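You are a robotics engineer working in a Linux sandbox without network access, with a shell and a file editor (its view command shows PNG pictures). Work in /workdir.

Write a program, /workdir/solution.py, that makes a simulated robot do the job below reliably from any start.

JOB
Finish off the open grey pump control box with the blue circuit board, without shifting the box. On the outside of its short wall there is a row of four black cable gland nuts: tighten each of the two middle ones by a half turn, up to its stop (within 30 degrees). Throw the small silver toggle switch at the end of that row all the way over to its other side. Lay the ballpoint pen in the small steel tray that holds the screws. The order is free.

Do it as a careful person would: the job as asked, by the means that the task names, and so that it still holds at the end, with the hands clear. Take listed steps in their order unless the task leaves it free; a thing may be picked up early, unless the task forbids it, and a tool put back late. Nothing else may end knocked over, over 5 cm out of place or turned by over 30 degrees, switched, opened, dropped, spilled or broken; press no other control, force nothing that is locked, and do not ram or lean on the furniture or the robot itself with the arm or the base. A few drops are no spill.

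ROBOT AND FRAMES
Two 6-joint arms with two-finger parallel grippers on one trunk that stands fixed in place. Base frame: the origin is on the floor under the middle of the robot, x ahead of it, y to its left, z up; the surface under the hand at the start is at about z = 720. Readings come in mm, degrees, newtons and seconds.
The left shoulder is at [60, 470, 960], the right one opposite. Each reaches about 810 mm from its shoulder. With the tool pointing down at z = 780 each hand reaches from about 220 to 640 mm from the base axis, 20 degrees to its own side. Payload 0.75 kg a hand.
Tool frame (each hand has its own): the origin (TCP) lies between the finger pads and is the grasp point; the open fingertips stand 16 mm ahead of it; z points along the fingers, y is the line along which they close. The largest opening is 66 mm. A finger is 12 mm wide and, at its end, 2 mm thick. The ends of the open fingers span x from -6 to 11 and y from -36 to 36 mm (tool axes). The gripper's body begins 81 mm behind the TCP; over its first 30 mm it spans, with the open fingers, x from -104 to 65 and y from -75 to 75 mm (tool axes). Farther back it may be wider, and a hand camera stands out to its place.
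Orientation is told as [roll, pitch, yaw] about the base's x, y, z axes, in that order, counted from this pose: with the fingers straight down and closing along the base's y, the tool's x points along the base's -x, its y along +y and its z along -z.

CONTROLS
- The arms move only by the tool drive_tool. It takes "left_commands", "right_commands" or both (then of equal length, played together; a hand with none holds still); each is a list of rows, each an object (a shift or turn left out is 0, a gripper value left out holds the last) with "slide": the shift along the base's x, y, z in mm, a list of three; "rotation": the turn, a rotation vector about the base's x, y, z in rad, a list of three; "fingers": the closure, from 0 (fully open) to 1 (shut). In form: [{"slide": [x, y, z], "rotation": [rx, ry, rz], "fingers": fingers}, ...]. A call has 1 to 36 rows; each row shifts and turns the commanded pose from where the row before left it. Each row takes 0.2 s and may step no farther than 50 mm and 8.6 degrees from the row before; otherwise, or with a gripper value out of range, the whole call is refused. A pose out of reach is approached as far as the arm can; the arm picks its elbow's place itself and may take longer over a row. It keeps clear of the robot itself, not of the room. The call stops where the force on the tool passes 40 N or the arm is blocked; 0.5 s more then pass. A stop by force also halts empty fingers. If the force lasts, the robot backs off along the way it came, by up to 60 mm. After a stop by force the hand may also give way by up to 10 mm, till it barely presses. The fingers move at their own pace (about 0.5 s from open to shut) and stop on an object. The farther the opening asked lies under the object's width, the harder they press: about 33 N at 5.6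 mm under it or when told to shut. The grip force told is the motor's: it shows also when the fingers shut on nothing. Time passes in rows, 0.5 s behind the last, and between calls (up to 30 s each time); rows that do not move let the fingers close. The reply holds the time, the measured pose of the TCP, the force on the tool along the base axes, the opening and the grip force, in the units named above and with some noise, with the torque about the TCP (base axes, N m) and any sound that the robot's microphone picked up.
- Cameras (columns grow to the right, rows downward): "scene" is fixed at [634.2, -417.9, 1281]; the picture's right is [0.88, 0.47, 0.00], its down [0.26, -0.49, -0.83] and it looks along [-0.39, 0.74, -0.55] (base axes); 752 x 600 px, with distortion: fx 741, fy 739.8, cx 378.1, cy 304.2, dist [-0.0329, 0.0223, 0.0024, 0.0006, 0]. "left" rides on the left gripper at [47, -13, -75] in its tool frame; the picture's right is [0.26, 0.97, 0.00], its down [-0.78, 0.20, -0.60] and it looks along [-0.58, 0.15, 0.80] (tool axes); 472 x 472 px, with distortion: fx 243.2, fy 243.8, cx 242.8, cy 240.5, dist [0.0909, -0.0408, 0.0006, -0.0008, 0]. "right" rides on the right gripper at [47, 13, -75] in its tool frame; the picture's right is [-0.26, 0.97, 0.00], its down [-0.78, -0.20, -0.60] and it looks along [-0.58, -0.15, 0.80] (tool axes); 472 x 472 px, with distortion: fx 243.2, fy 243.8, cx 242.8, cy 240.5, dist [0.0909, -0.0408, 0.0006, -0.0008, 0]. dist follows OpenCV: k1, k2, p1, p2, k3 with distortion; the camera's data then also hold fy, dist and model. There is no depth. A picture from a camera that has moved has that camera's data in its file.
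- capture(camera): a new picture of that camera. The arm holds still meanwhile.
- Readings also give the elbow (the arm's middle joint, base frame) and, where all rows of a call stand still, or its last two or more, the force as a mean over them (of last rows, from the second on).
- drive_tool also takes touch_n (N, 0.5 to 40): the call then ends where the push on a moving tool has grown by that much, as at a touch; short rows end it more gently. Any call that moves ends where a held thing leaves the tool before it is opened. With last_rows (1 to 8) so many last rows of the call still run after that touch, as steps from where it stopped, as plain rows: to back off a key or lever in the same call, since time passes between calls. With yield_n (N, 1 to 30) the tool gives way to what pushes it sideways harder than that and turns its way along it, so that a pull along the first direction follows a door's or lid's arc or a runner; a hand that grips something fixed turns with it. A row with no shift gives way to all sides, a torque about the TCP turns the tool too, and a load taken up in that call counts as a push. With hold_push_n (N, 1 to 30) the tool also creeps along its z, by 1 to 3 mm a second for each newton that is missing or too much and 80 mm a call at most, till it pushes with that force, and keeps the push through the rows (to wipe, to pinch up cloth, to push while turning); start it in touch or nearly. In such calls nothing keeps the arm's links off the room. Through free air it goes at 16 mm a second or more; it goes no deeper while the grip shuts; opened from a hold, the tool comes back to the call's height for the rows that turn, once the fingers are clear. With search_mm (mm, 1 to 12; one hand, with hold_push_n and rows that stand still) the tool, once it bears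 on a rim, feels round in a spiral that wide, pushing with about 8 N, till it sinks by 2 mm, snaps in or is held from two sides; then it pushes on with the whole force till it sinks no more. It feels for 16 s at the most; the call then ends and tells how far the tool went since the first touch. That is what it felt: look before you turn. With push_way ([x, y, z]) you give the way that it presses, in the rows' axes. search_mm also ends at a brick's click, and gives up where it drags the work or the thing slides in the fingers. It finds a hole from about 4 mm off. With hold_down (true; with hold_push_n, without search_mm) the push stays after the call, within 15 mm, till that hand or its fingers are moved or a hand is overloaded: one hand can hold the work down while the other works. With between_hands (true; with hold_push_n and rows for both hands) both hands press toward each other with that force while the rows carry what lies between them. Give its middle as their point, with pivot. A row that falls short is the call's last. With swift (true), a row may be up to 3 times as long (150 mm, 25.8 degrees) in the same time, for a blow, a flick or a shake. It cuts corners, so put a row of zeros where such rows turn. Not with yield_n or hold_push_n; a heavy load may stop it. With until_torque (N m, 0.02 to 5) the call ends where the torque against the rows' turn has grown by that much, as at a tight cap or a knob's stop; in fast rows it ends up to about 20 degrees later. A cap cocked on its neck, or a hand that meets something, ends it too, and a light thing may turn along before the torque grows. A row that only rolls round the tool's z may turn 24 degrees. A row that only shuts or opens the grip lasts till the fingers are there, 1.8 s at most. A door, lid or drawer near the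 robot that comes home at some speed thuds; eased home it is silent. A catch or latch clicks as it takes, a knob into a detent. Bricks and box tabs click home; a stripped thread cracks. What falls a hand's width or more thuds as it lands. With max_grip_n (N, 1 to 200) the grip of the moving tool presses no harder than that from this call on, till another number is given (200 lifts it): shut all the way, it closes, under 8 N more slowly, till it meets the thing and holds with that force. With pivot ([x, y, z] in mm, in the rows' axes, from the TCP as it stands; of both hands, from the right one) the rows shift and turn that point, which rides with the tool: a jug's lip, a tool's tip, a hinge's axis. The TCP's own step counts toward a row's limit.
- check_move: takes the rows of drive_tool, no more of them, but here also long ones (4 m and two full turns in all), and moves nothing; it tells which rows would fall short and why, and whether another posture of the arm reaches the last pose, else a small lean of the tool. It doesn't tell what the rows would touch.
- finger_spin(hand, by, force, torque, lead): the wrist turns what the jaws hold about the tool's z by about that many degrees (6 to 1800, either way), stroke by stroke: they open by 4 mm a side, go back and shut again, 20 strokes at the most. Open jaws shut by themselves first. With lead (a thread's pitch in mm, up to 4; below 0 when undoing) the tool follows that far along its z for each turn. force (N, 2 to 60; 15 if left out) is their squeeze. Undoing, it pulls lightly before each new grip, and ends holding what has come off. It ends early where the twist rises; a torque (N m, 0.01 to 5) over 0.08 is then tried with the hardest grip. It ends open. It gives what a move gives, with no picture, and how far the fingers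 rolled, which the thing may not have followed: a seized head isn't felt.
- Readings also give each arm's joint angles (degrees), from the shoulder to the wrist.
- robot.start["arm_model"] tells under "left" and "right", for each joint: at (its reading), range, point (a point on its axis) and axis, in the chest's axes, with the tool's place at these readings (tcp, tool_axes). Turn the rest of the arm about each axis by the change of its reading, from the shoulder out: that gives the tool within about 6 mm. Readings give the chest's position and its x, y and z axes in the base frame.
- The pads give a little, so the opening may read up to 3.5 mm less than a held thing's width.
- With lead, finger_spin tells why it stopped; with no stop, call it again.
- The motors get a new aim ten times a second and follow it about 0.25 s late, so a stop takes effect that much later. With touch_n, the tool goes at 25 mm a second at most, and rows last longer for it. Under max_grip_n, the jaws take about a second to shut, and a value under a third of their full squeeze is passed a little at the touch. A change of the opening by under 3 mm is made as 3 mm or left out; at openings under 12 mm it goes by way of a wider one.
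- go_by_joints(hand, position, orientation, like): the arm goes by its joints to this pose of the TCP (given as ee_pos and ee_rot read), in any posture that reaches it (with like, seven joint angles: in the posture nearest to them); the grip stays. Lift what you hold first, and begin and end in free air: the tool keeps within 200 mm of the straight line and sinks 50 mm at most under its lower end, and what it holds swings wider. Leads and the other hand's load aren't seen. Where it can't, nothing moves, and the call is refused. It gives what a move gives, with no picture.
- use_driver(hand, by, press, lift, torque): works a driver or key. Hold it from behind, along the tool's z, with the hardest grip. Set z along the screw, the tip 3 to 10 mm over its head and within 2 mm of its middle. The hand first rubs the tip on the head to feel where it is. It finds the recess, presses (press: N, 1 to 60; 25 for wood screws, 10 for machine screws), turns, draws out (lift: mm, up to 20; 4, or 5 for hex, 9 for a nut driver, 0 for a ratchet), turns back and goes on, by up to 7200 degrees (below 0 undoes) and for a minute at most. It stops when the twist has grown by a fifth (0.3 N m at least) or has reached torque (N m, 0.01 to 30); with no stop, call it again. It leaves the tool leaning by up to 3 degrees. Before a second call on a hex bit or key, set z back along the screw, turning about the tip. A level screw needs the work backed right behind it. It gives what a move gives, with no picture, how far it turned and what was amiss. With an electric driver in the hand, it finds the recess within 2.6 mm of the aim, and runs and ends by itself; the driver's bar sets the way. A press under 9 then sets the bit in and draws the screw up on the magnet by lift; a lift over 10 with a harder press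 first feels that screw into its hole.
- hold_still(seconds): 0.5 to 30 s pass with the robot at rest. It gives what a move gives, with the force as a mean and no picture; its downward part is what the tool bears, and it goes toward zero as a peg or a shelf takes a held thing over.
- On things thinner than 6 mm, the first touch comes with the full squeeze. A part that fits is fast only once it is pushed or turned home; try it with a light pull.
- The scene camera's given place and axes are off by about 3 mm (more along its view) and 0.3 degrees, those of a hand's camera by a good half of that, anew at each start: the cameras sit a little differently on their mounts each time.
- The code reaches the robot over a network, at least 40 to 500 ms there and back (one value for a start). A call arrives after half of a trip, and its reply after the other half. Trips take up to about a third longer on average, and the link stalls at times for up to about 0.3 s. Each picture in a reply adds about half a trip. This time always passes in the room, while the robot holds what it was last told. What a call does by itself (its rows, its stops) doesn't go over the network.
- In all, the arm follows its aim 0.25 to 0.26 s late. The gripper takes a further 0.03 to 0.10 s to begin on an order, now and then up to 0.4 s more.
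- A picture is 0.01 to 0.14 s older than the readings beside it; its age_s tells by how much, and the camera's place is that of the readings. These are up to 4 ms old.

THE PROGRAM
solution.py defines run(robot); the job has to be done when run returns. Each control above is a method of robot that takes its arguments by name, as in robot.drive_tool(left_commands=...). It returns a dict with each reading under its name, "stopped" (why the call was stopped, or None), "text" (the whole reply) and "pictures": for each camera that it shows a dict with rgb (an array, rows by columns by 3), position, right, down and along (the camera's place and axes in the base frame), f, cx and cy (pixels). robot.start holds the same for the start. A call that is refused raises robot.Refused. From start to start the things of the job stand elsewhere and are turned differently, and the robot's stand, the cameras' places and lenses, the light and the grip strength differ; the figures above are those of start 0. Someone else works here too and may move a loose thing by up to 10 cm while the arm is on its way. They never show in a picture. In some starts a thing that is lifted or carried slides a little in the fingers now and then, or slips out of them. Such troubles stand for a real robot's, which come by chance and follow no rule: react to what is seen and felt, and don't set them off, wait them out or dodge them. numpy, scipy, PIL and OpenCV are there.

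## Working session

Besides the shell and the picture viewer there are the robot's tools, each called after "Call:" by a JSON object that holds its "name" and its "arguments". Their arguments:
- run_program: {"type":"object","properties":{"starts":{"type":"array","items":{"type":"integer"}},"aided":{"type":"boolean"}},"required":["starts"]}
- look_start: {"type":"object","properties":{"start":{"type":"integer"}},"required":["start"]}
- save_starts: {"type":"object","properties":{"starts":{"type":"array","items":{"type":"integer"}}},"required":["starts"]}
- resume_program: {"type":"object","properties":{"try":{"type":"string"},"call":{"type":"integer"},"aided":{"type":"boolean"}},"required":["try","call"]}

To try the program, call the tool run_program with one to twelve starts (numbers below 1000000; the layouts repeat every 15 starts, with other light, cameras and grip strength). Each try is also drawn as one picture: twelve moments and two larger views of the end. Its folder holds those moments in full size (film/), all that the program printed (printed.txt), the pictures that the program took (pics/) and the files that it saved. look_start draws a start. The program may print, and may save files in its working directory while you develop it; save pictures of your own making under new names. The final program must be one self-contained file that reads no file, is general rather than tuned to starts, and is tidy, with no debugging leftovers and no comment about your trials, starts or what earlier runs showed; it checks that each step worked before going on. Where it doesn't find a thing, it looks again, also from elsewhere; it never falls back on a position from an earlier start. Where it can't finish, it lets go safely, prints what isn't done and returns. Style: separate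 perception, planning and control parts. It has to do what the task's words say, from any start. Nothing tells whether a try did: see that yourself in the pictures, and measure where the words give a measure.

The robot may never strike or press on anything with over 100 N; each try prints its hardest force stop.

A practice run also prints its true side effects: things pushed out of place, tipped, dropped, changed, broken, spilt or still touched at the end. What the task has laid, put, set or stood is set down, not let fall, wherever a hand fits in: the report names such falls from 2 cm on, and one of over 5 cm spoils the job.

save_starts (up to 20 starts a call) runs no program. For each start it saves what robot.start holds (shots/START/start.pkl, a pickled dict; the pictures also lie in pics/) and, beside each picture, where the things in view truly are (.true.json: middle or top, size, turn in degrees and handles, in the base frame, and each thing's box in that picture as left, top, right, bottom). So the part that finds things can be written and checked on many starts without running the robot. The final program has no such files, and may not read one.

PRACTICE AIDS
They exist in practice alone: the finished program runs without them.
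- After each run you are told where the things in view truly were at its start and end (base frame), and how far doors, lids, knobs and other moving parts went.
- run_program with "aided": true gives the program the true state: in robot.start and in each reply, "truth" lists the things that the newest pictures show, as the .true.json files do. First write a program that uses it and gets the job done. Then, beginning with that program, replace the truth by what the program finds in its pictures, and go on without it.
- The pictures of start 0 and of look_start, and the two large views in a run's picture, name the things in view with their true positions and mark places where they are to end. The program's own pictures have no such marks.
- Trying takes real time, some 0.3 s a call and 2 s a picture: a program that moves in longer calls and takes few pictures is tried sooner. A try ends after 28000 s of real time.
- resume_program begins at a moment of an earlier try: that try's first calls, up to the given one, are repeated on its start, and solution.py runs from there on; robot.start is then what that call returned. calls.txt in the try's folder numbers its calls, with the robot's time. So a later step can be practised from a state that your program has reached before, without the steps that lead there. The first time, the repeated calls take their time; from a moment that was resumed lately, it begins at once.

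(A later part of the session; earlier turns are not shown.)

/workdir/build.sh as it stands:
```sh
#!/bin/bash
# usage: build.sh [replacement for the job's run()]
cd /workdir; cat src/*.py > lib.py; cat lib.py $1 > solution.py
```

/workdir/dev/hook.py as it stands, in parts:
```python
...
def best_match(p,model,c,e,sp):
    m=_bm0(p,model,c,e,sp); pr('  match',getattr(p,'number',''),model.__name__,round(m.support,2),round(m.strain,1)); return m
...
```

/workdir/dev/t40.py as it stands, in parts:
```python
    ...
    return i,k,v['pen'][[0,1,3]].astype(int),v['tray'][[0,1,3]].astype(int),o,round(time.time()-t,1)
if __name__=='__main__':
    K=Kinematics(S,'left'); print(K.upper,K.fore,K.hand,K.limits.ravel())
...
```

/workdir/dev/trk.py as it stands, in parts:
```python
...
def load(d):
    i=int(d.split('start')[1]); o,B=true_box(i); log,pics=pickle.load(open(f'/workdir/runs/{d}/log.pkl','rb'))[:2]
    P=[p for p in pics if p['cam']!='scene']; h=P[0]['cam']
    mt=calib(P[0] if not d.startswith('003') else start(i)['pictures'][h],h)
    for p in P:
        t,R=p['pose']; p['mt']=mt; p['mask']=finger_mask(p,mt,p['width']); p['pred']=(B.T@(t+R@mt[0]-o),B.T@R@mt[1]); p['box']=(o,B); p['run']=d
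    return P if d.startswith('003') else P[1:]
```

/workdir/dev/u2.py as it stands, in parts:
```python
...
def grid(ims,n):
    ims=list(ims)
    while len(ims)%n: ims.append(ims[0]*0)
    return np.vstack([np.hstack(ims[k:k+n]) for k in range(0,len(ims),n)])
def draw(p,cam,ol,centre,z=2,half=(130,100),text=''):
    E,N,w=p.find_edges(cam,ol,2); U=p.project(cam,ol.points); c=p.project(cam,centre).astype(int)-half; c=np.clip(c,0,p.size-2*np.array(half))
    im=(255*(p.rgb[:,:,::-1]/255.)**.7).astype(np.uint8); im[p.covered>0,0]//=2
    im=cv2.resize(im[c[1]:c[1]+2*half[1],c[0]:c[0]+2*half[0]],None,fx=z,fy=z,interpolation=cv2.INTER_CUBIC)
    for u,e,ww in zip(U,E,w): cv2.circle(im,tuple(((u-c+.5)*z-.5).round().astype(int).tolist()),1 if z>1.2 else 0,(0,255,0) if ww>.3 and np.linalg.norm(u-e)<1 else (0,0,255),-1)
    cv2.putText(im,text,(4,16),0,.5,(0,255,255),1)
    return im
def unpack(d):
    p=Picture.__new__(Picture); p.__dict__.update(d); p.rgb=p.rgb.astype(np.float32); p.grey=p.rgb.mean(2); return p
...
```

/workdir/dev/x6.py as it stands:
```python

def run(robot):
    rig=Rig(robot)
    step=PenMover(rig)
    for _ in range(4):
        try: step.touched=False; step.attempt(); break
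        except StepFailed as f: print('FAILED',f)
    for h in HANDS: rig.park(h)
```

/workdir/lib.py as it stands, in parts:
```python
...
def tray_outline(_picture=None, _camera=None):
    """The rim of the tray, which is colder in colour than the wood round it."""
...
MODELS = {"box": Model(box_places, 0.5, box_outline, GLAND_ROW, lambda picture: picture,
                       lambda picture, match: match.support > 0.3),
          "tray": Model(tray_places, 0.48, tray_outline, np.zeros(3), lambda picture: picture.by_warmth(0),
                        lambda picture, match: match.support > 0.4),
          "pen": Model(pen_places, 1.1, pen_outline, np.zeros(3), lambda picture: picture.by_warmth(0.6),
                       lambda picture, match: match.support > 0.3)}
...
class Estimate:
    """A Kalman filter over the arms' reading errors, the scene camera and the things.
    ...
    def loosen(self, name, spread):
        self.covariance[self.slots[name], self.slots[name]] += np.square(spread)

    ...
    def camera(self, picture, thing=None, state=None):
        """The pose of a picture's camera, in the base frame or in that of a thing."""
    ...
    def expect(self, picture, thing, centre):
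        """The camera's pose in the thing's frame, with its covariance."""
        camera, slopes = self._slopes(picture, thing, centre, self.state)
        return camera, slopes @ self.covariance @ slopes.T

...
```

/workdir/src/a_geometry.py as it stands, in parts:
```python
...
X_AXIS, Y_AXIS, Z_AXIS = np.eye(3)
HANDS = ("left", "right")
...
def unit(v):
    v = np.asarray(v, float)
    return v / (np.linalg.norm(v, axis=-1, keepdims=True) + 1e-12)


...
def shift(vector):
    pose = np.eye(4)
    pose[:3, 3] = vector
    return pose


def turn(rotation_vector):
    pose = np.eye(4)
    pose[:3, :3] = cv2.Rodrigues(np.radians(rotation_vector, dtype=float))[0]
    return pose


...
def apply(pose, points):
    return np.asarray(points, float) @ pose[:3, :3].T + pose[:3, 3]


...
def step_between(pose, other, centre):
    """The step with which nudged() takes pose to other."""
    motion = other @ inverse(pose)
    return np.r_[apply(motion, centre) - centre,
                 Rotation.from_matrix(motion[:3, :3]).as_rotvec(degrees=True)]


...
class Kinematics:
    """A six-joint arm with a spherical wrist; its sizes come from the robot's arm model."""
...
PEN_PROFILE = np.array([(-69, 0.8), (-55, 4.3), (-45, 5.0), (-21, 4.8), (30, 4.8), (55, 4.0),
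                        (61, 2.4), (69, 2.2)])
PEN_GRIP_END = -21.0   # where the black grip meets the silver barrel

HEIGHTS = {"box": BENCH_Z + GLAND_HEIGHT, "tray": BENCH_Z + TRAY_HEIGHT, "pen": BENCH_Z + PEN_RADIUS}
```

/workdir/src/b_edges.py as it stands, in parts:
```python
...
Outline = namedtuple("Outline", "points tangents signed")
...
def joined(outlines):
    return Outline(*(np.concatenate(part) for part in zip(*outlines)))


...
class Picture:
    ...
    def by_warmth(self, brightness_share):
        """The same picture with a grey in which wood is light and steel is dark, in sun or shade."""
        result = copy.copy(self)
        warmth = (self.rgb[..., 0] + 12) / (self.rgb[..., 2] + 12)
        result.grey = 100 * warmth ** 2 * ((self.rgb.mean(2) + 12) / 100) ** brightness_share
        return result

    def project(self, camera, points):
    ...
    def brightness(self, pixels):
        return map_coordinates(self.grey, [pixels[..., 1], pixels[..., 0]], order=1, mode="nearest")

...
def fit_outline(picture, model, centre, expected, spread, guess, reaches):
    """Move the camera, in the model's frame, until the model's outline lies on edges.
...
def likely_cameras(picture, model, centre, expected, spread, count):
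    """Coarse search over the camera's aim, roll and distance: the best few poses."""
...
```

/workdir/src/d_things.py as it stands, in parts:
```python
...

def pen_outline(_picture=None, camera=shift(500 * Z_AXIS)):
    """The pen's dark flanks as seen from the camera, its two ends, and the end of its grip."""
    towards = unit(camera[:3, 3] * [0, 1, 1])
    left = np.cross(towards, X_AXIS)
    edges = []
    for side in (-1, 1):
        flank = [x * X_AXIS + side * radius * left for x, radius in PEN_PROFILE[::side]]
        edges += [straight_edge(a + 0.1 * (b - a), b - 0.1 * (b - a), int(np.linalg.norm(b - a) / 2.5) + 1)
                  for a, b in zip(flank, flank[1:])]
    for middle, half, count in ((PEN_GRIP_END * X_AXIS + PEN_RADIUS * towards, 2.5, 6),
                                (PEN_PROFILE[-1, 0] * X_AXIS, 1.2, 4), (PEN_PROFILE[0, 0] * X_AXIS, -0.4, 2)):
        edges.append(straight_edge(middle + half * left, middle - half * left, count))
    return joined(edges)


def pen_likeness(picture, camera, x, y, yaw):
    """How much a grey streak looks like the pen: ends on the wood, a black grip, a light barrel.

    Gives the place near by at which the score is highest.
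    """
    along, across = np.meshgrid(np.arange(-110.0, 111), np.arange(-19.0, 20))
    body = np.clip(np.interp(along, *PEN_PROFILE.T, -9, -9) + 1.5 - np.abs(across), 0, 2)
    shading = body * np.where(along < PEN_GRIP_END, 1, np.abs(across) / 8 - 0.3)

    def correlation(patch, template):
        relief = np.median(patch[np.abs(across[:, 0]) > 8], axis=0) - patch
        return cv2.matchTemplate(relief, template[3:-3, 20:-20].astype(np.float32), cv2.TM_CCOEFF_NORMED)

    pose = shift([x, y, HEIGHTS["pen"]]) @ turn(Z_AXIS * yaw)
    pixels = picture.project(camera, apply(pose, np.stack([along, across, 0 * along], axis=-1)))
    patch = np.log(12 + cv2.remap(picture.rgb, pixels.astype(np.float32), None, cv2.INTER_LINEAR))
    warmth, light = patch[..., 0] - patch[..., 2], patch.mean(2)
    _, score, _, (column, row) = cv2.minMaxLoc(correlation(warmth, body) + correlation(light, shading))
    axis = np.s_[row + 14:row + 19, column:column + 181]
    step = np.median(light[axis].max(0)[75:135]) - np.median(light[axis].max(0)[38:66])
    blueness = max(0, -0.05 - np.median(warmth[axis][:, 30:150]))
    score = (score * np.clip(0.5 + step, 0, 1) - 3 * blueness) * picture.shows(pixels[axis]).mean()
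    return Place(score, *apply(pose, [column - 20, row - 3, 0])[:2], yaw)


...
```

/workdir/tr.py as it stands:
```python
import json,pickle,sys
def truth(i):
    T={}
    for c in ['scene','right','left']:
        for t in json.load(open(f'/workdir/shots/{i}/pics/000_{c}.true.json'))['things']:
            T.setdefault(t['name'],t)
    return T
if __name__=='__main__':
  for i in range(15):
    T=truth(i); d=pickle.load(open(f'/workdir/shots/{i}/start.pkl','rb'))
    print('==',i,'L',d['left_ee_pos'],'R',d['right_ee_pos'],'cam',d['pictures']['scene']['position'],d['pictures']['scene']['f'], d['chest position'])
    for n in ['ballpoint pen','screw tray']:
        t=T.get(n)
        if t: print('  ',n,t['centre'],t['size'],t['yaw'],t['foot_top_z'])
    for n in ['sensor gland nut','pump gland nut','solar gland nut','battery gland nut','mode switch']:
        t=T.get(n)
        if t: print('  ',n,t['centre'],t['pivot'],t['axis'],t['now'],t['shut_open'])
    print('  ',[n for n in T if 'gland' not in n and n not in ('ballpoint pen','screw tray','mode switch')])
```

View /workdir/v/t43.png

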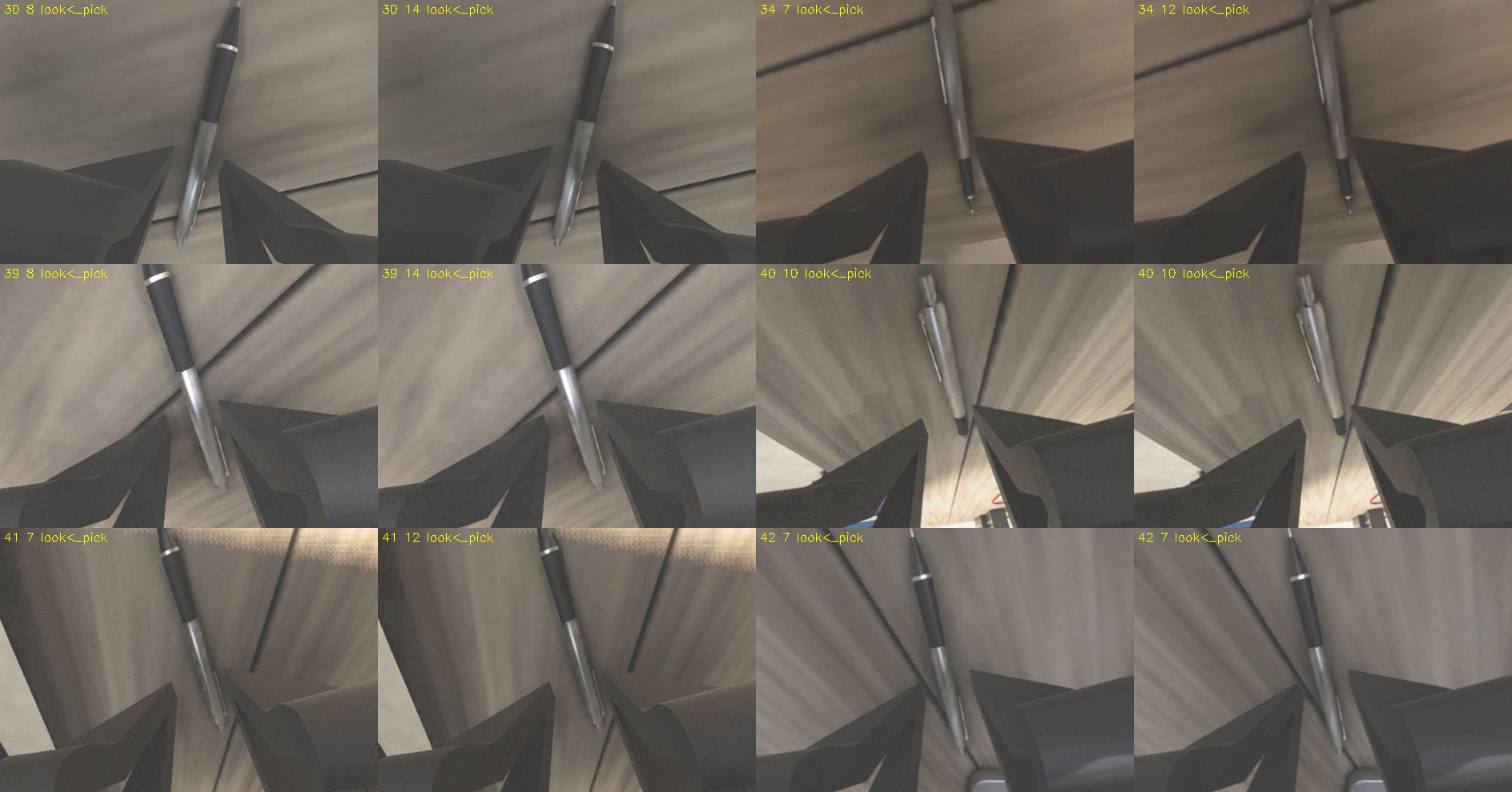

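```bash
cd /workdir; sed 's/| 0.0 0.0 -25.0 \[0 0 0\]//' runs/017_start44/out.txt | cut -c1-220 | tail -22; ls runs/017_start44/pics | grep png | tr '\n' ' '
```

```text
r settle<_pick [ 299.9 -422.9 740.8] miss [ 1.4 -0.1 0.5] w 26.0  pen [ 286 -422 724] 1.0 [717.0, 731.0]
r move<_pick [ 293. -422. 723.3] miss [1.4 0.9 4.3] w 25.2  pen [ 286 -422 724] 1.0 [717.0, 731.0]
r grip<_pick [ 293.6 -422. 723.7] miss [2. 0.8 4.7] w 12.0  pen [ 286 -420 724] 1.0 [717.0, 731.0] stopped in row 1 (right hand): the force on the tool passed its limit at 40 N (the readings are from after the stop); the
r move<_pick [ 291.5 -421.2 756.9] miss [-0.1 1.6 0.4] w 12.4  pen [ 286 -420 724] 1.0 [717.0, 731.0]
r _lay<attempt [236.8 43.9 757.5] miss [-1.3 1.3 0.5] w 12.4  pen [ 286 -420 724] 1.0 [717.0, 731.0]
match 20 tray_outline 0.59 0.9
look 20 right tray [ 2.1 2.5 -1.3 0.4 -0.6 0.1] sup 0.59 strain 0.9
r move<_lay [238.6 42.5 757.6] miss [0.3 0.9 3.2] w 12.4  pen [ 286 -420 724] 1.0 [717.0, 731.0]
match 21 tray_outline 0.63 0.4
look 21 right tray [ 0.2 0.6 0.8 0.1 -0.1 0.1] sup 0.63 strain 0.4
r settle<_lay [240. 42.3 756. ] miss [1.2 0.4 0.7] w 12.4  pen [ 286 -420 724] 1.0 [717.0, 731.0]
r settle<_lay [239.8 42.1 754.9] miss [1.7 0.6 0.6] w 12.4  pen [ 286 -420 724] 1.0 [717.0, 731.0]
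r settle<_lay [238.6 41.6 755.7] miss [-0.1 0.2 0.5] w 12.4  pen [ 286 -420 724] 1.0 [717.0, 731.0]
r move<_lay [239.8 45.3 738. ] miss [1.5 3.7 2.7] w 12.4  pen [ 286 -420 724] 1.0 [717.0, 731.0]
r grip<_lay [239.4 43.4 736.6] miss [1.1 1.9 1.2] w 17.6  pen [ 286 -420 724] 1.0 [717.0, 731.0]
r move<_lay [252. 36.1 778.5] miss [0.5 1.7 1.5] w 17.6  pen [ 286 -420 724] 1.0 [717.0, 731.0]
r travel<park [ 296.4 -423.4 1034.6] miss [-0.3 -0.2 0.9] w 17.6  pen [ 286 -420 724] 1.0 [717.0, 731.0]
l travel<_view [253.3 69.1 838.4] miss [ 1.6 -1.6 -1.5] w 66.0  pen [ 286 -420 724] 1.0 [717.0, 731.0]
match 22 tray_outline 0.92 0.1
look 22 left tray [-0.2 0.1 0.1 0.1 0.1 -0. ] sup 0.92 strain 0.1
l travel<park [ 295.8 421.6 1033.1] miss [-0.9 -1.2 -0.7] w 66.0  pen [ 286 -420 724] 1.0 [717.0, 731.0]
cpu 28
000_left.png 000_right.png 000_scene.png 001_left.png 002_right.png 003_scene.png 007_left.png 012_right.png 016_right.png 019_right.png 021_right.png 024_right.png 029_right.png 032_right.png 037_left.png 042_right.png 045_scene.png 048_right.png 051_right.png 054_right.png 056_right.png 059_right.png 065_right.png 069_right.png 071_right.png 083_left.png 
```

```bash
cd /workdir; grep -h -B1 'grip<_pick' runs/01[67]*/out.txt | grep move | sed 's/.*_pick//; s/|.*//' | tr '\n' ';'; cat > dev/t44.py <<'E'
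from u2 import *
def logs(pat='01[67]*'):
    for f in sorted(glob.glob(f'/workdir/runs/{pat}/log.pkl')):
        L,st=pickle.load(open(f,'rb')); yield f.split('/')[-2],L,st
def est(l,st):
    E=Estimate({h:Kinematics(st,h) for h in HANDS}); E.state=l['state'].copy(); E.covariance=l['cov'].copy(); E.found=l['found']; E.mounts=l['mounts']; return E
def penrect(p,cam,res=.125,hx=80,hy=11):
    tw=unit(cam[:3,3]*[0,1,1]); left=np.cross(tw,X_AXIS)
    X,Y=np.meshgrid(np.arange(-hx,hx,res),np.arange(hy,-hy,-res)); U=p.project(cam,X[...,None]*X_AXIS+Y[...,None]*left).astype(np.float32)
    return cv2.remap(p.rgb,U,None,cv2.INTER_CUBIC).clip(0,255)
if __name__=='__main__':
    ims=[]
    for name,L,st in logs():
        c=[l for l in L if 'pen' in l['fits'] and '_pick' in l['tag']]
        if not c: continue
        l=c[0]; p=unpack(l['p']); cam=l['fits']['pen']; im=penrect(p,cam,.2); im=(255*(im/np.percentile(im,99.5)).clip(0,1)**.8).astype(np.uint8)[:,:,::-1].copy()
        for x in range(-69,70,3):
            for s in (-1,1): cv2.circle(im,(int((x+80)/.2),int((11-s*np.interp(x,*PEN_PROFILE.T))/.2)),0,(0,255,0))
        cv2.putText(im,name[4:]+str(cam[:3,3].astype(int)),(4,14),0,.45,(0,255,255),1); ims.append(im)
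    G=grid(ims,2); t=cv2.imread('/workdir/runs/017_start44/pics/032_right.png')[:330]; t2=cv2.imread('/workdir/runs/017_start44/pics/012_right.png')[:330]
    cv2.imwrite('/workdir/v/t44.png',np.vstack([G,np.pad(np.hstack([t,t2]),((0,0),(0,G.shape[1]-944),(0,0)))]))
E
python3 dev/t44.py; grep 'match 10 ' runs/017_start44/out.txt
```

```text
 [ 381.7 -129.7 722.3] miss [-1.3 0.7 3. ] w 26.7 ; [ 272.5 -158.9 725.5] miss [ 4.4 -1.6 4.9] w 25.0 ; [ 224.9 -233.9 725.4] miss [ 2.1 -2.1 4.4] w 23.7 ; [331. 9.8 721.7] miss [ 1.1 -2.6 4.2] w 26.2 ; [ 570.9 -187.9 722.9] miss [2. 0.8 5.1] w 26.0 ; [ 375.4 -174.7 720.4] miss [0.6 0.1 2.9] w 25.9 ; [227.4 -72.9 728.3] miss [ 4.2 -1.8 7.4] w 24.9 ; [252.3 -7.9 725.8] miss [ 3. -0.9 5.7] w 26.0 ; [283.2 58.3 725.3] miss [-0. -1.6 7.1] w 26.6 ; [ 345.6 -138.6 724.5] miss [ 1.3 -0.6 4.5] w 26.1 ; [357.8 -68.9 721.9] miss [ 2.3 -0.8 3.8] w 25.7 ; [ 260.9 -110. 723.2] miss [-0.1 -2. 4.1] w 24.0 ; [ 293. -422. 723.3] miss [1.4 0.9 4.3] w 25.2 ;match 10 tray_outline 0.22 0.4
```

View /workdir/v/t44.png

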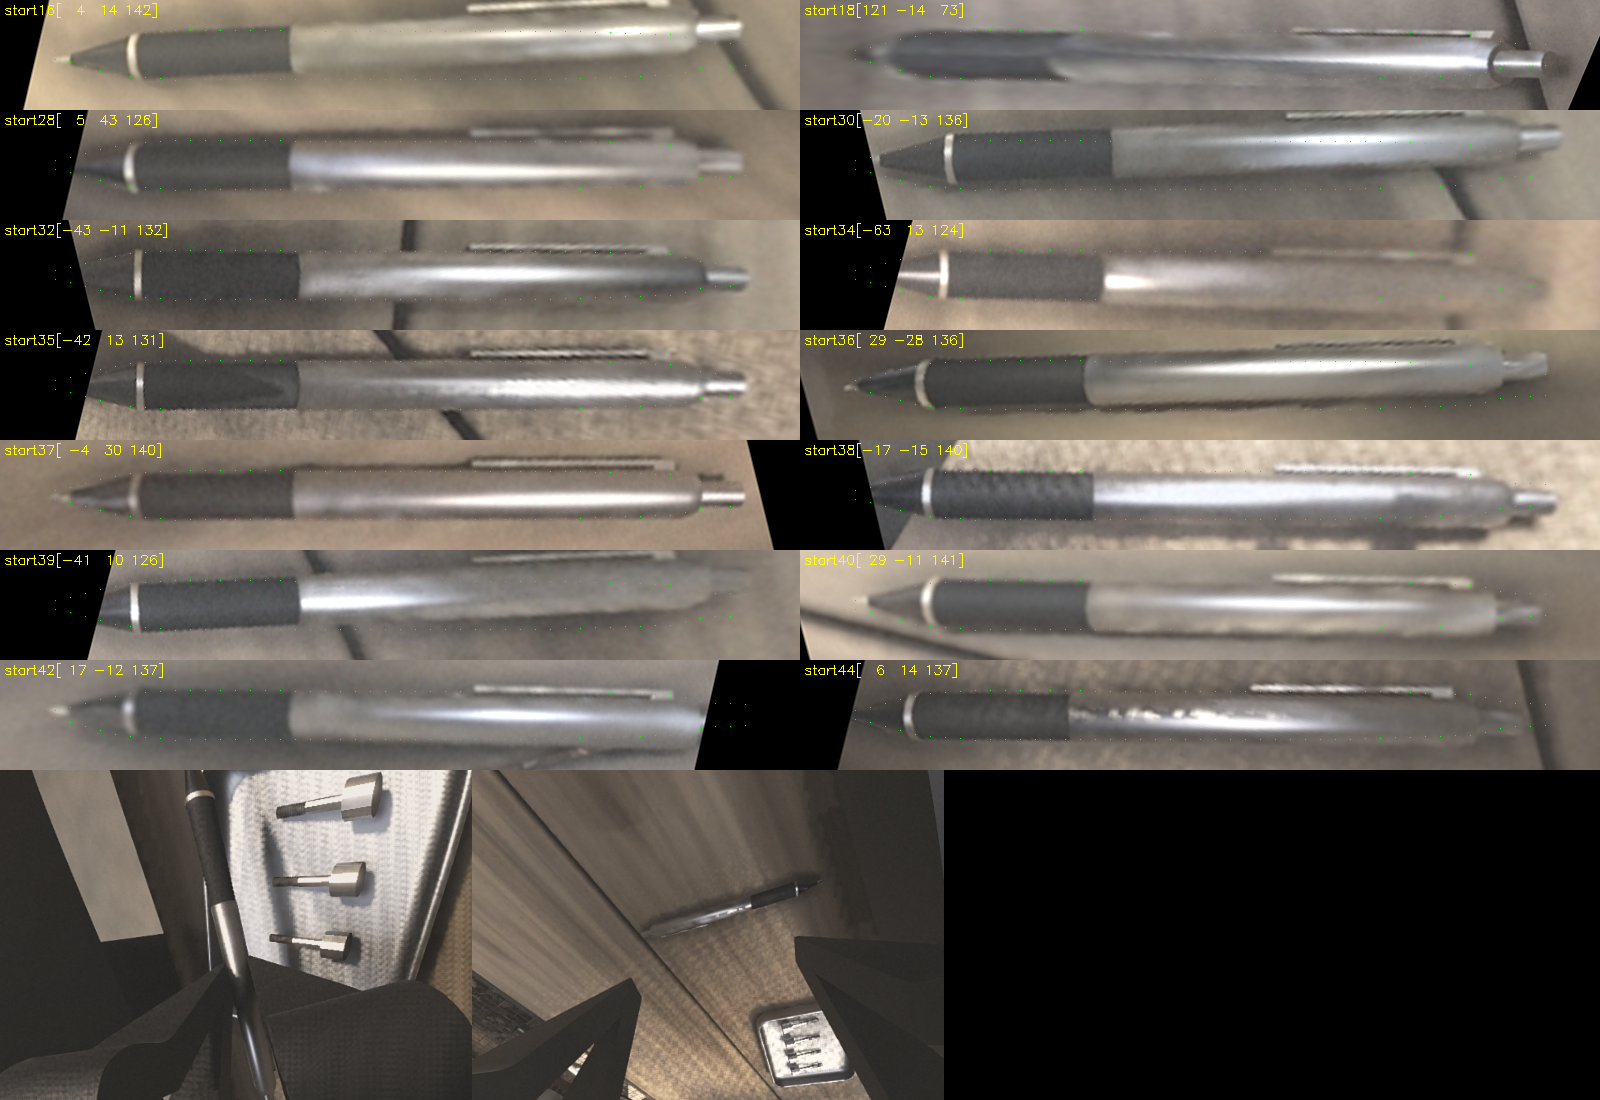

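```bash
cd /workdir; python3 - <<'E'
p='src/a_geometry.py'; s=open(p).read()
i=s.index('PEN_PROFILE'); j=s.index('HEIGHTS =')
s=s[:i]+'''PEN_PROFILE = np.array([(-67, 0.9), (-54.4, 4.3), (-52.7, 4.6), (-21.3, 4.6), (15, 4.9), (59.5, 3.7),
                        (60, 2.1), (69, 2.1)])
PEN_HALF_LENGTH = 69.0
PEN_RING, PEN_SLEEVE = (-54.4, -52.7), (-52.7, -21.3)   # a bright ring, then black rubber

'''+s[j:]
open(p,'w').write(s)
p='src/g_penplan.py'; s=open(p).read(); s=s.replace('PEN_PROFILE[-1, 0]','PEN_HALF_LENGTH'); open(p,'w').write(s)
p='src/d_things.py'; s=open(p).read()
i=s.index('def pen_outline'); j=s.index('def pen_likeness')
s=s[:i]+'''def pen_surface(camera, along, across):
    """Points on the side of the pen that faces the camera, or beside the pen."""
    along, across = (part[..., None] for part in np.broadcast_arrays(along, across))
    towards = unit(camera[:3, 3] * [0, 1, 1])
    bulge = np.sqrt(np.maximum(np.interp(along, *PEN_PROFILE.T) ** 2 - across ** 2, 0))
    return along * X_AXIS + across * np.cross(towards, X_AXIS) + bulge * towards


def pen_outline(_picture=None, camera=shift(500 * Z_AXIS)):
    """The pen's flanks, which are dark up to the barrel, and the ends of its ring and sleeve."""
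    def edge(points, signed):
        return Outline(points, unit(np.gradient(points, axis=0)), np.broadcast_to(signed, len(points)))

    along = np.r_[-65:-55:2, -51:-22:1.5, -18:58:4, 63, 67]
    edges = [edge(pen_surface(camera, along, side * np.interp(along, *PEN_PROFILE.T))[::side],
                  along[::side] < PEN_SLEEVE[1]) for side in (-1, 1)]
    edges += [edge(pen_surface(camera, x, np.linspace(3, -3, count)[::sense]), True)
              for x, sense, count in ((PEN_RING[0], 1, 6), (PEN_RING[1], -1, 6), (PEN_SLEEVE[1], 1, 10))]
    return joined(edges + [edge(pen_surface(camera, PEN_HALF_LENGTH, np.linspace(-1, 1, 3)), False)])


def sleeve_contrast(picture, camera):
    """By how much the pen's sleeve is darker than the least bright of the four things round it."""
    def levels(along, across):
        points = pen_surface(camera, np.array(along, float)[:, None], np.array(across, float))
        return np.log(10 + picture.brightness(picture.project(camera, points))).mean(1)

    core, length = np.linspace(-2.5, 2.5, 6), np.arange(PEN_SLEEVE[0] + 4, PEN_SLEEVE[1] - 3)
    sleeve = levels(length, core)
    ring = levels(np.arange(-2, 2.1, 0.5) + np.mean(PEN_RING), core).max()
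    cone = levels(PEN_RING[0] - np.arange(2, 5), core).min()
    barrel = levels(PEN_SLEEVE[1] + np.arange(3, 14), core).mean()
    sides = [np.median(levels(length, side * np.arange(6, 9)) - sleeve) for side in (-1, 1)]
    return min(ring - sleeve[:6].mean(), 2 * (ring - cone), barrel - sleeve[-8:].mean(),
               np.mean(sides) + min(sides))


'''+s[j:]
s=s.replace('PEN_GRIP_END','PEN_SLEEVE[1]')
open(p,'w').write(s)
E
./build.sh "dev/x6.py dev/hook.py"; cat > dev/t45.py <<'E'
from t44 import *
from multiprocessing import Pool
cv2.setNumThreads(1)
share=float(sys.argv[1]) if len(sys.argv)>1 else -1
def one(f):
    L,st=pickle.load(open(f,'rb')); out=[]; n=0; rng=np.random.default_rng(0)
    txt=open(f.replace('log.pkl','out.txt')).read().split('\n'); ids=[int(t.split()[1]) for t in txt if t.startswith('match') and 'pen_outline' in t]
    E=None
    for k in ids[:4]:
        l=L[k]; p=unpack(l['p']); E=est(l,st); E.loosen('pen',[3,3,0,3]); q=p if share<0 else p.by_warmth(share)
        ex,sp=E.expect(p,'pen',np.zeros(3)); m=best_match(q,pen_outline,np.zeros(3),ex,sp)
        fs=[]
        for t in range(3):
            a=rng.uniform(0,6.28); e2=shift([0,rng.choice([-1,1])*rng.uniform(55,90),0])@turn(Z_AXIS*rng.uniform(-40,40))@ex
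            m2=best_match(q,pen_outline,np.zeros(3),e2,sp)
            if np.linalg.norm(p.project(m2.camera,[-37,0,0])-p.project(m.camera,[-37,0,0]))>15: fs.append((m2.support,sleeve_contrast(p,m2.camera)))
        im=penrect(p,m.camera,.4); im=(255*(im/np.percentile(im,99.5)).clip(0,1)**.8).astype(np.uint8)[:,:,::-1].copy()
        for x in range(-69,70,6):
            for s in (-1,1): cv2.circle(im,(int((x+80)/.4),int((11-s*np.interp(x,*PEN_PROFILE.T))/.4)),0,(0,255,0))
        c=sleeve_contrast(p,m.camera); cv2.putText(im,'%s:%d s%.2f c%.2f'%(f.split('start')[1][:2],k,m.support,c),(2,10),0,.4,(0,255,255),1)
        out.append((m.support,c,fs,im))
    return out
if __name__=='__main__':
    R=sum(Pool(2).map(one,sorted(glob.glob('/workdir/runs/01[67]*/log.pkl'))),[])
    T=np.array([r[:2] for r in R]); F=np.array(sum([r[2] for r in R],[]))
    print('true',np.percentile(T,[0,5,25,50],axis=0).T,'false',np.percentile(F,[50,90,97,100],axis=0).T)
    cv2.imwrite('/workdir/v/t45.png',grid([r[3] for r in R],4))
E
cd dev; time python3 t45.py
```

```text
true [[ 0.44  0.58  0.7   0.75]
 [-0.03  0.03  0.41  0.51]] false [[ 0.08  0.21  0.32  0.54]
 [-0.03  0.02  0.06  0.16]]
real	0m10.307s
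user	0m19.712s
sys	0m0.158s
```

View /workdir/v/t45.png

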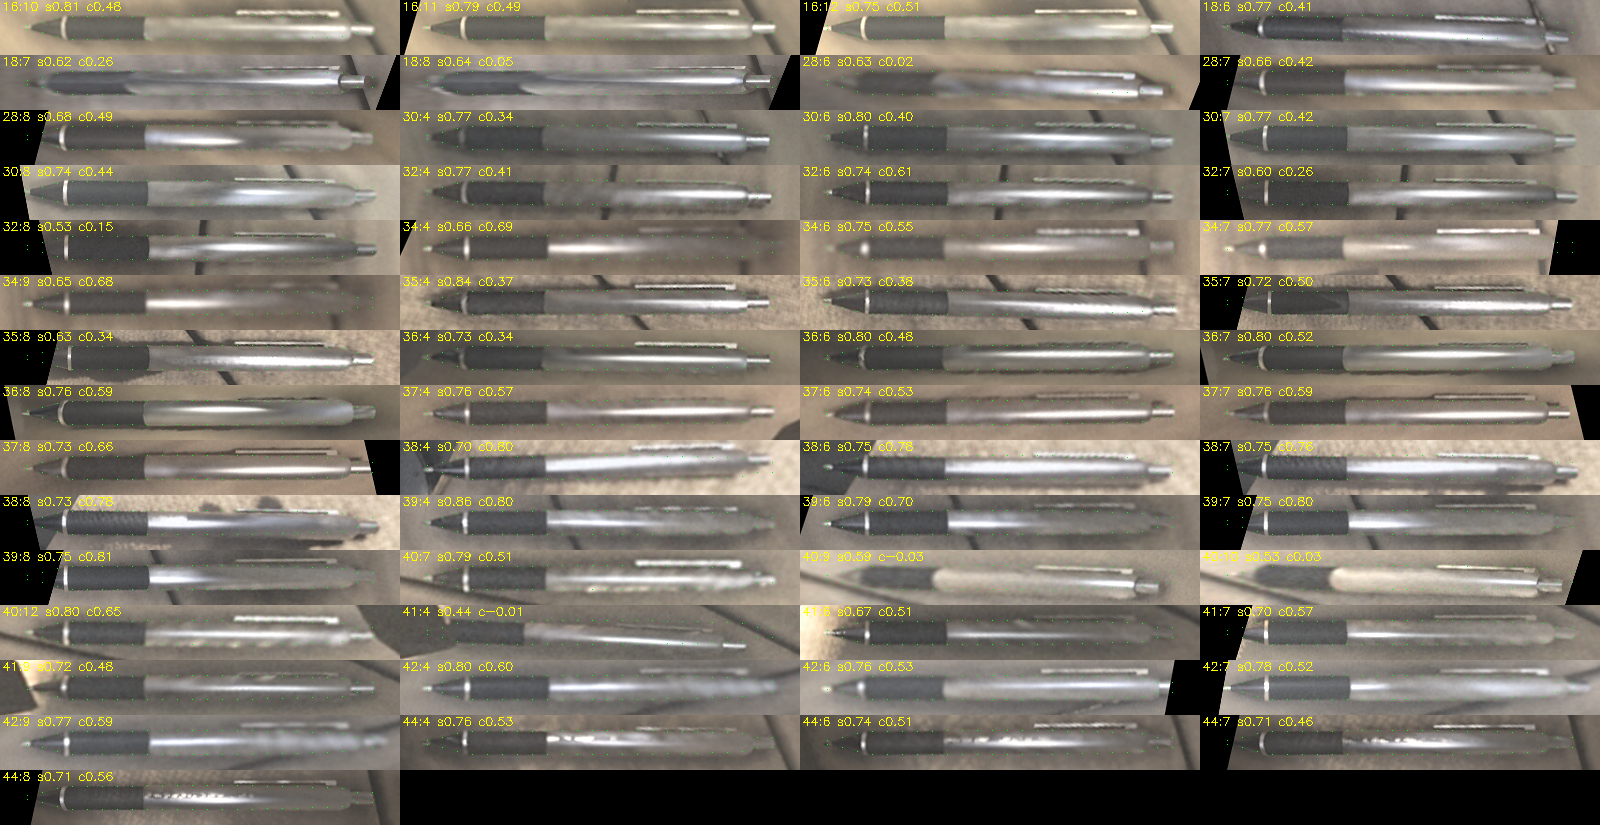

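```bash
cd /workdir; sed 's/| 0.0 0.0 -25.0 \[0 0 0\]//' runs/017_start41/out.txt | grep -v '^match' | cut -c1-170 | sed -n 3,16p; cat > dev/t46.py <<'E'
from t44 import *
L,st=pickle.load(open('/workdir/runs/017_start41/log.pkl','rb')); l=L[4]; p=unpack(l['p']); E=est(l,st); z=np.zeros(3)
ex,sp=E.expect(p,'pen',z); print(ex[:3,3],np.sqrt(np.diag(sp)))
ims=[]
for g in [ex]+likely_cameras(p,pen_outline,z,ex,sp,5):
    m=fit_outline(p,pen_outline,z,ex,sp,g,(5,3,2,2)); print(step_between(ex,g,z),step_between(ex,m.camera,z),round(m.support,2),round(m.strain,1)); ims.append(draw(p,m.camera,pen_outline(p,m.camera),z,2,(130,70)))
cv2.imwrite('/workdir/v/a.png',grid(ims,3))
E
cd dev; python3 t46.py
```

```text
SUPPOSE pen scene 1.3 [ 285.7 -140.3 294. ]
look 2 scene pen [ 0.9 -0.1 -0.1 0. -0. -1.1] sup 0.52 strain 0.0
r travel<park [ 294.7 -423.9 1036.6] miss [-2. -0.8 2.9] w 66.0 
l travel<_view [242.6 74.7 839.6] miss [ 0.6 0.2 -0.3] w 66.0 
look 3 left tray [-3.7 -1.4 0.9 -0.9 1.4 -0. ] sup 0.78 strain 0.7
l travel<park [ 295.1 422.2 1035.3] miss [-1.6 -0.7 1.7] w 66.0 
r travel<_view [ 281.6 -150.9 827.2] miss [ 1.7 0.5 -1.6] w 66.0 
look 4 right pen [13.6 6.4 3.3 1.3 -2.6 6.2] sup 0.4 strain 2.9
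r travel<_view [226.1 44.2 836.7] miss [0.2 0.9 0.6] w 66.0 
look 5 right tray [-1.8 4.3 -5.2 1.8 0.3 -3.2] sup 0.82 strain 5.4
r travel<_view [ 279.8 -130.3 828.4] miss [ 0.5 -1.6 -0.5] w 66.0 
look 6 right pen [ 1.8 0.7 -0.2 0.1 -0.3 -0.2] sup 0.35 strain 0.4
r travel<_pick [ 284.6 -142.4 763.7] miss [ 0.2 -1.5 -1.3] w 26.1 
FAIL the pen is not seen where it should be
[ 20.9  -53.19 194.13] [19.   23.83 13.78  3.65  2.93  3.9 ]
[-0.  0.  0.  0.  0.  0.] [ 4.36  2.4  -3.86  0.18 -0.46 -0.14] 0.44 0.2
[-33.79  -1.54  36.54   3.48   8.62   8.22] [-29.81   6.64  11.04   1.81   3.09   4.38] 0.39 5.0
[-34.42  -1.72  36.68   3.85   8.24  10.16] [-31.15   6.85   9.96   1.89   3.17   4.92] 0.37 5.7
[-35.77  -0.29  29.94   3.35   8.98   8.34] [-28.02   6.    13.71   1.73   2.9    4.23] 0.39 4.9
[-35.15   0.14  29.88   3.85   8.24  10.16] [-32.5    6.51  10.94   1.91   3.29   5.27] 0.35 6.4
[-39.42   3.65  17.13   3.91   9.04  10.37] [-38.47   6.    11.97   2.04   3.7    6.65] 0.31 9.6
```

View /workdir/v/a.png

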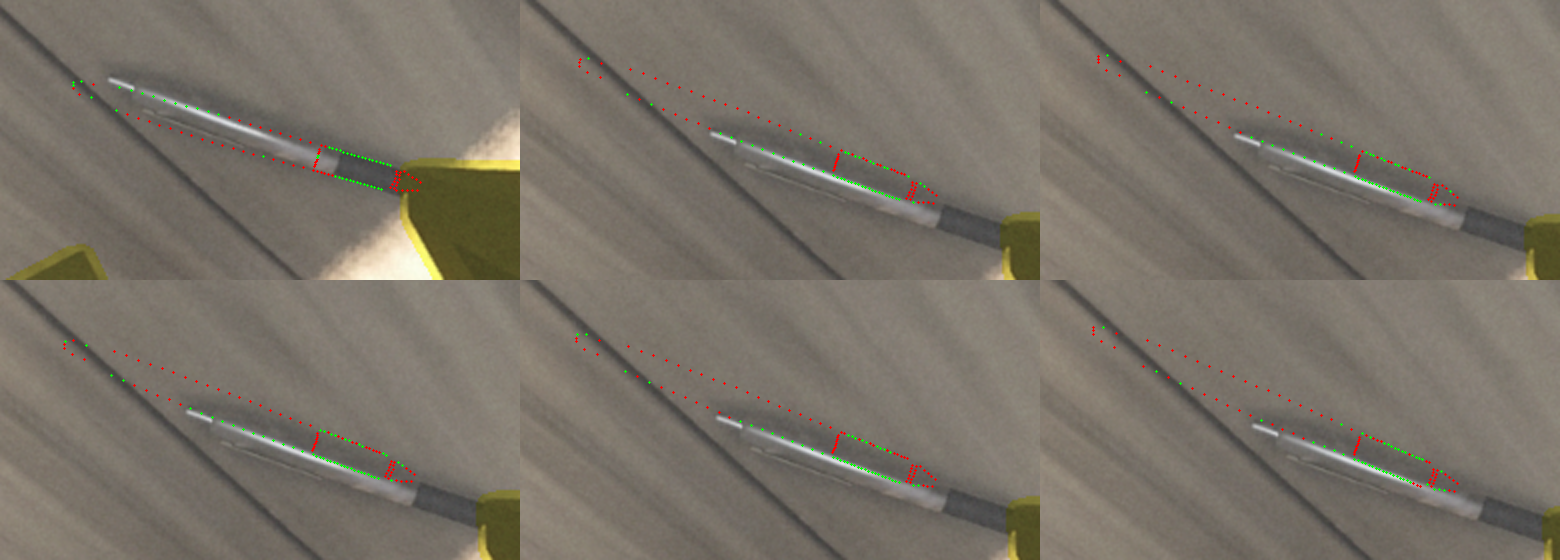

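```bash
cd /workdir; cat > dev/t47.py <<'E'
from t44 import *
from multiprocessing import Pool
cv2.setNumThreads(1); z=np.zeros(3)
def one(f):
    L,st=pickle.load(open(f,'rb')); out=[]; rng=np.random.default_rng(0)
    for k in [k for k,l in enumerate(L) if l['tag']=='look<_lay'][:1]:
        l=L[k]; p=unpack(l['p']); E=est(l,st); q=MODELS['tray'].prepare(p)
        ex,sp=E.expect(p,'tray',z); m=best_match(q,tray_outline,z,ex,sp); fs=[]
        for t in range(8):
            a=rng.uniform(0,6.28); e2=shift(rng.uniform(30,100)*np.array([np.cos(a),np.sin(a),0]))@turn(Z_AXIS*rng.uniform(-20,20))@ex
            m2=best_match(q,tray_outline,z,e2,sp)
            if np.linalg.norm(step_between(m.camera,m2.camera,z)[:3])>10: fs.append((m2.support,m2.support-0.004*m2.strain))
        q.rgb=np.repeat((q.grey/np.percentile(q.grey,99)*255).clip(0,255)[...,None],3,2) if len(sys.argv)>1 else q.rgb
        im=draw(q,m.camera,tray_outline(),apply(m.camera,[0,-30,100]),.8,(236,140),'%s s%.2f %.1f'%(f.split('start')[1][:2],m.support,m.strain))
        out.append((m.support,fs,cv2.dilate(im,np.ones((2,2)))))
    return out
if __name__=='__main__':
    R=sum(Pool(2).map(one,sorted(glob.glob('/workdir/runs/01[67]*/log.pkl'))),[])
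    F=np.array(sum([r[1] for r in R],[])); print('false',np.percentile(F,[50,75,90,97,100],axis=0).T)
    cv2.imwrite('/workdir/v/a.png',grid([r[2] for r in R],4))
E
cd dev; python3 t47.py 1
```

```text
false [[0.05 0.09 0.13 0.17 0.18]
 [0.04 0.06 0.11 0.13 0.17]]
```

View /workdir/v/a.png

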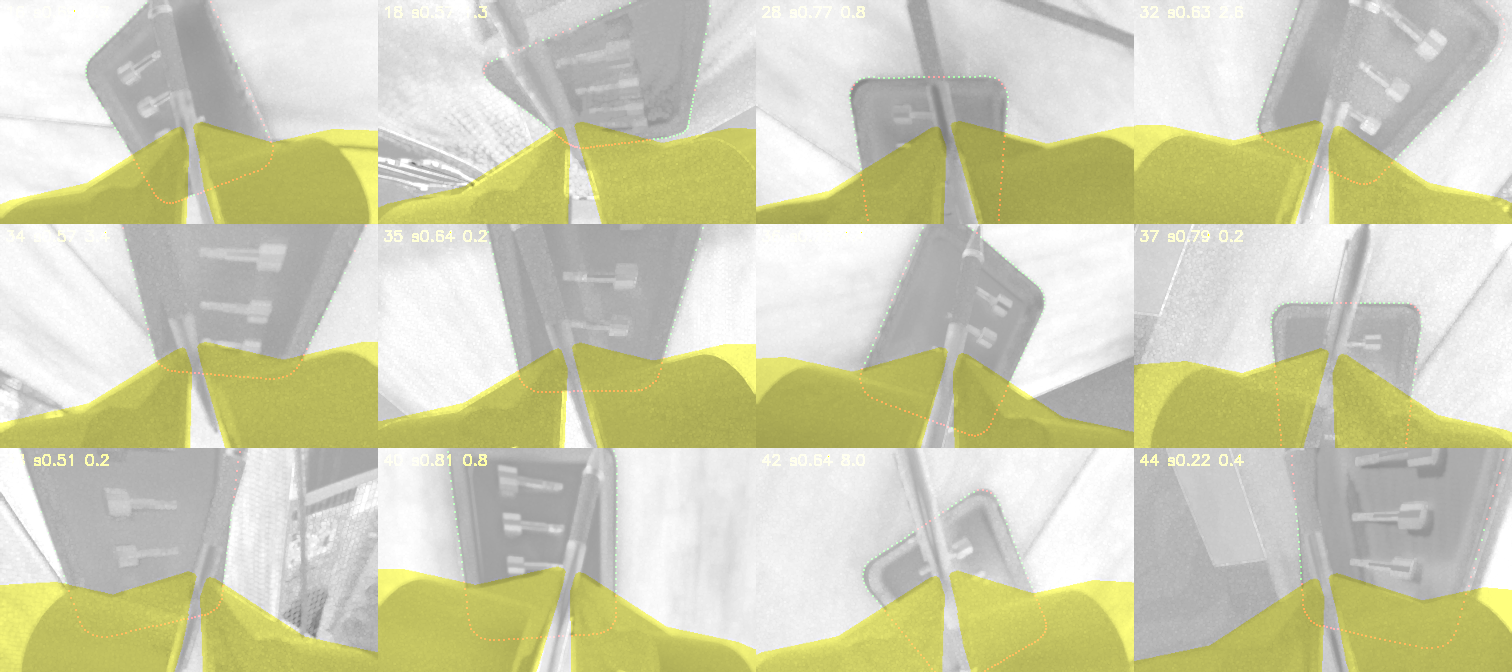

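```bash
cd /workdir; cat > dev/t48.py <<'E'
from t44 import *
from multiprocessing import Pool
cv2.setNumThreads(1); z=np.zeros(3)
V=[(0,12,2),(0,12,3),(.5,6,2),(.8,8,2),(.8,8,3),(1,12,2)]
def prep(p,v):
    q=copy.copy(p); b=v[0]*np.percentile(p.rgb,1,axis=(0,1)); c=np.maximum(p.rgb-b,0)+v[1]; q.grey=100*(c[...,0]/c[...,2])**v[2]; return q
def one(f):
    L,st=pickle.load(open(f,'rb')); T=[];F=[]; rng=np.random.default_rng(0)
    for k in [k for k,l in enumerate(L) if l['tag']=='look<_lay'][:1]+[k for k,l in enumerate(L) if l['tag']=='look<_view' and 'tray' in l['fits']][:1]:
        l=L[k]; p=unpack(l['p']); E=est(l,st); Q=[prep(p,v) for v in V]
        ex,sp=E.expect(p,'tray',z); M=[best_match(q,tray_outline,z,ex,sp) for q in Q]; T.append([l['tag']=='look<_lay']+[m.support for m in M])
        for t in range(4):
            a=rng.uniform(0,6.28); e2=shift(rng.uniform(30,100)*np.array([np.cos(a),np.sin(a),0]))@turn(Z_AXIS*rng.uniform(-20,20))@ex
            M2=[best_match(q,tray_outline,z,e2,sp) for q in Q]
            F.append([l['tag']=='look<_lay']+[m2.support*(np.linalg.norm(step_between(M[0].camera,m2.camera,z)[:3])>14) for m2 in M2])
    return T,F
if __name__=='__main__':
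    R=Pool(2).map(one,sorted(glob.glob('/workdir/runs/01[67]*/log.pkl')))
    T=np.array(sum([r[0] for r in R],[])); F=np.array(sum([r[1] for r in R],[]))
    for h in (0,1): print(np.c_[V,np.percentile(T[T[:,0]==h,1:],[0,10,50],axis=0).T,np.percentile(F[F[:,0]==h,1:],[50,90,100],axis=0).T])
E
cd dev; python3 t48.py
```

```text
[[ 0.   12.    2.    0.66  0.76  0.9   0.    0.44  0.55]
 [ 0.   12.    3.    0.75  0.82  0.92  0.13  0.52  0.73]
 [ 0.5   6.    2.    0.77  0.81  0.92  0.07  0.49  0.67]
 [ 0.8   8.    2.    0.79  0.83  0.92  0.07  0.5   0.71]
 [ 0.8   8.    3.    0.63  0.84  0.92  0.06  0.53  0.78]
 [ 1.   12.    2.    0.79  0.82  0.92  0.    0.49  0.71]]
[[ 0.   12.    2.    0.22  0.51  0.64  0.04  0.12  0.17]
 [ 0.   12.    3.    0.29  0.52  0.73  0.08  0.15  0.28]
 [ 0.5   6.    2.    0.28  0.51  0.77  0.07  0.16  0.26]
 [ 0.8   8.    2.    0.4   0.51  0.81  0.09  0.2   0.28]
 [ 0.8   8.    3.    0.38  0.52  0.83  0.15  0.26  0.36]
 [ 1.   12.    2.    0.33  0.52  0.82  0.09  0.2   0.3 ]]
```

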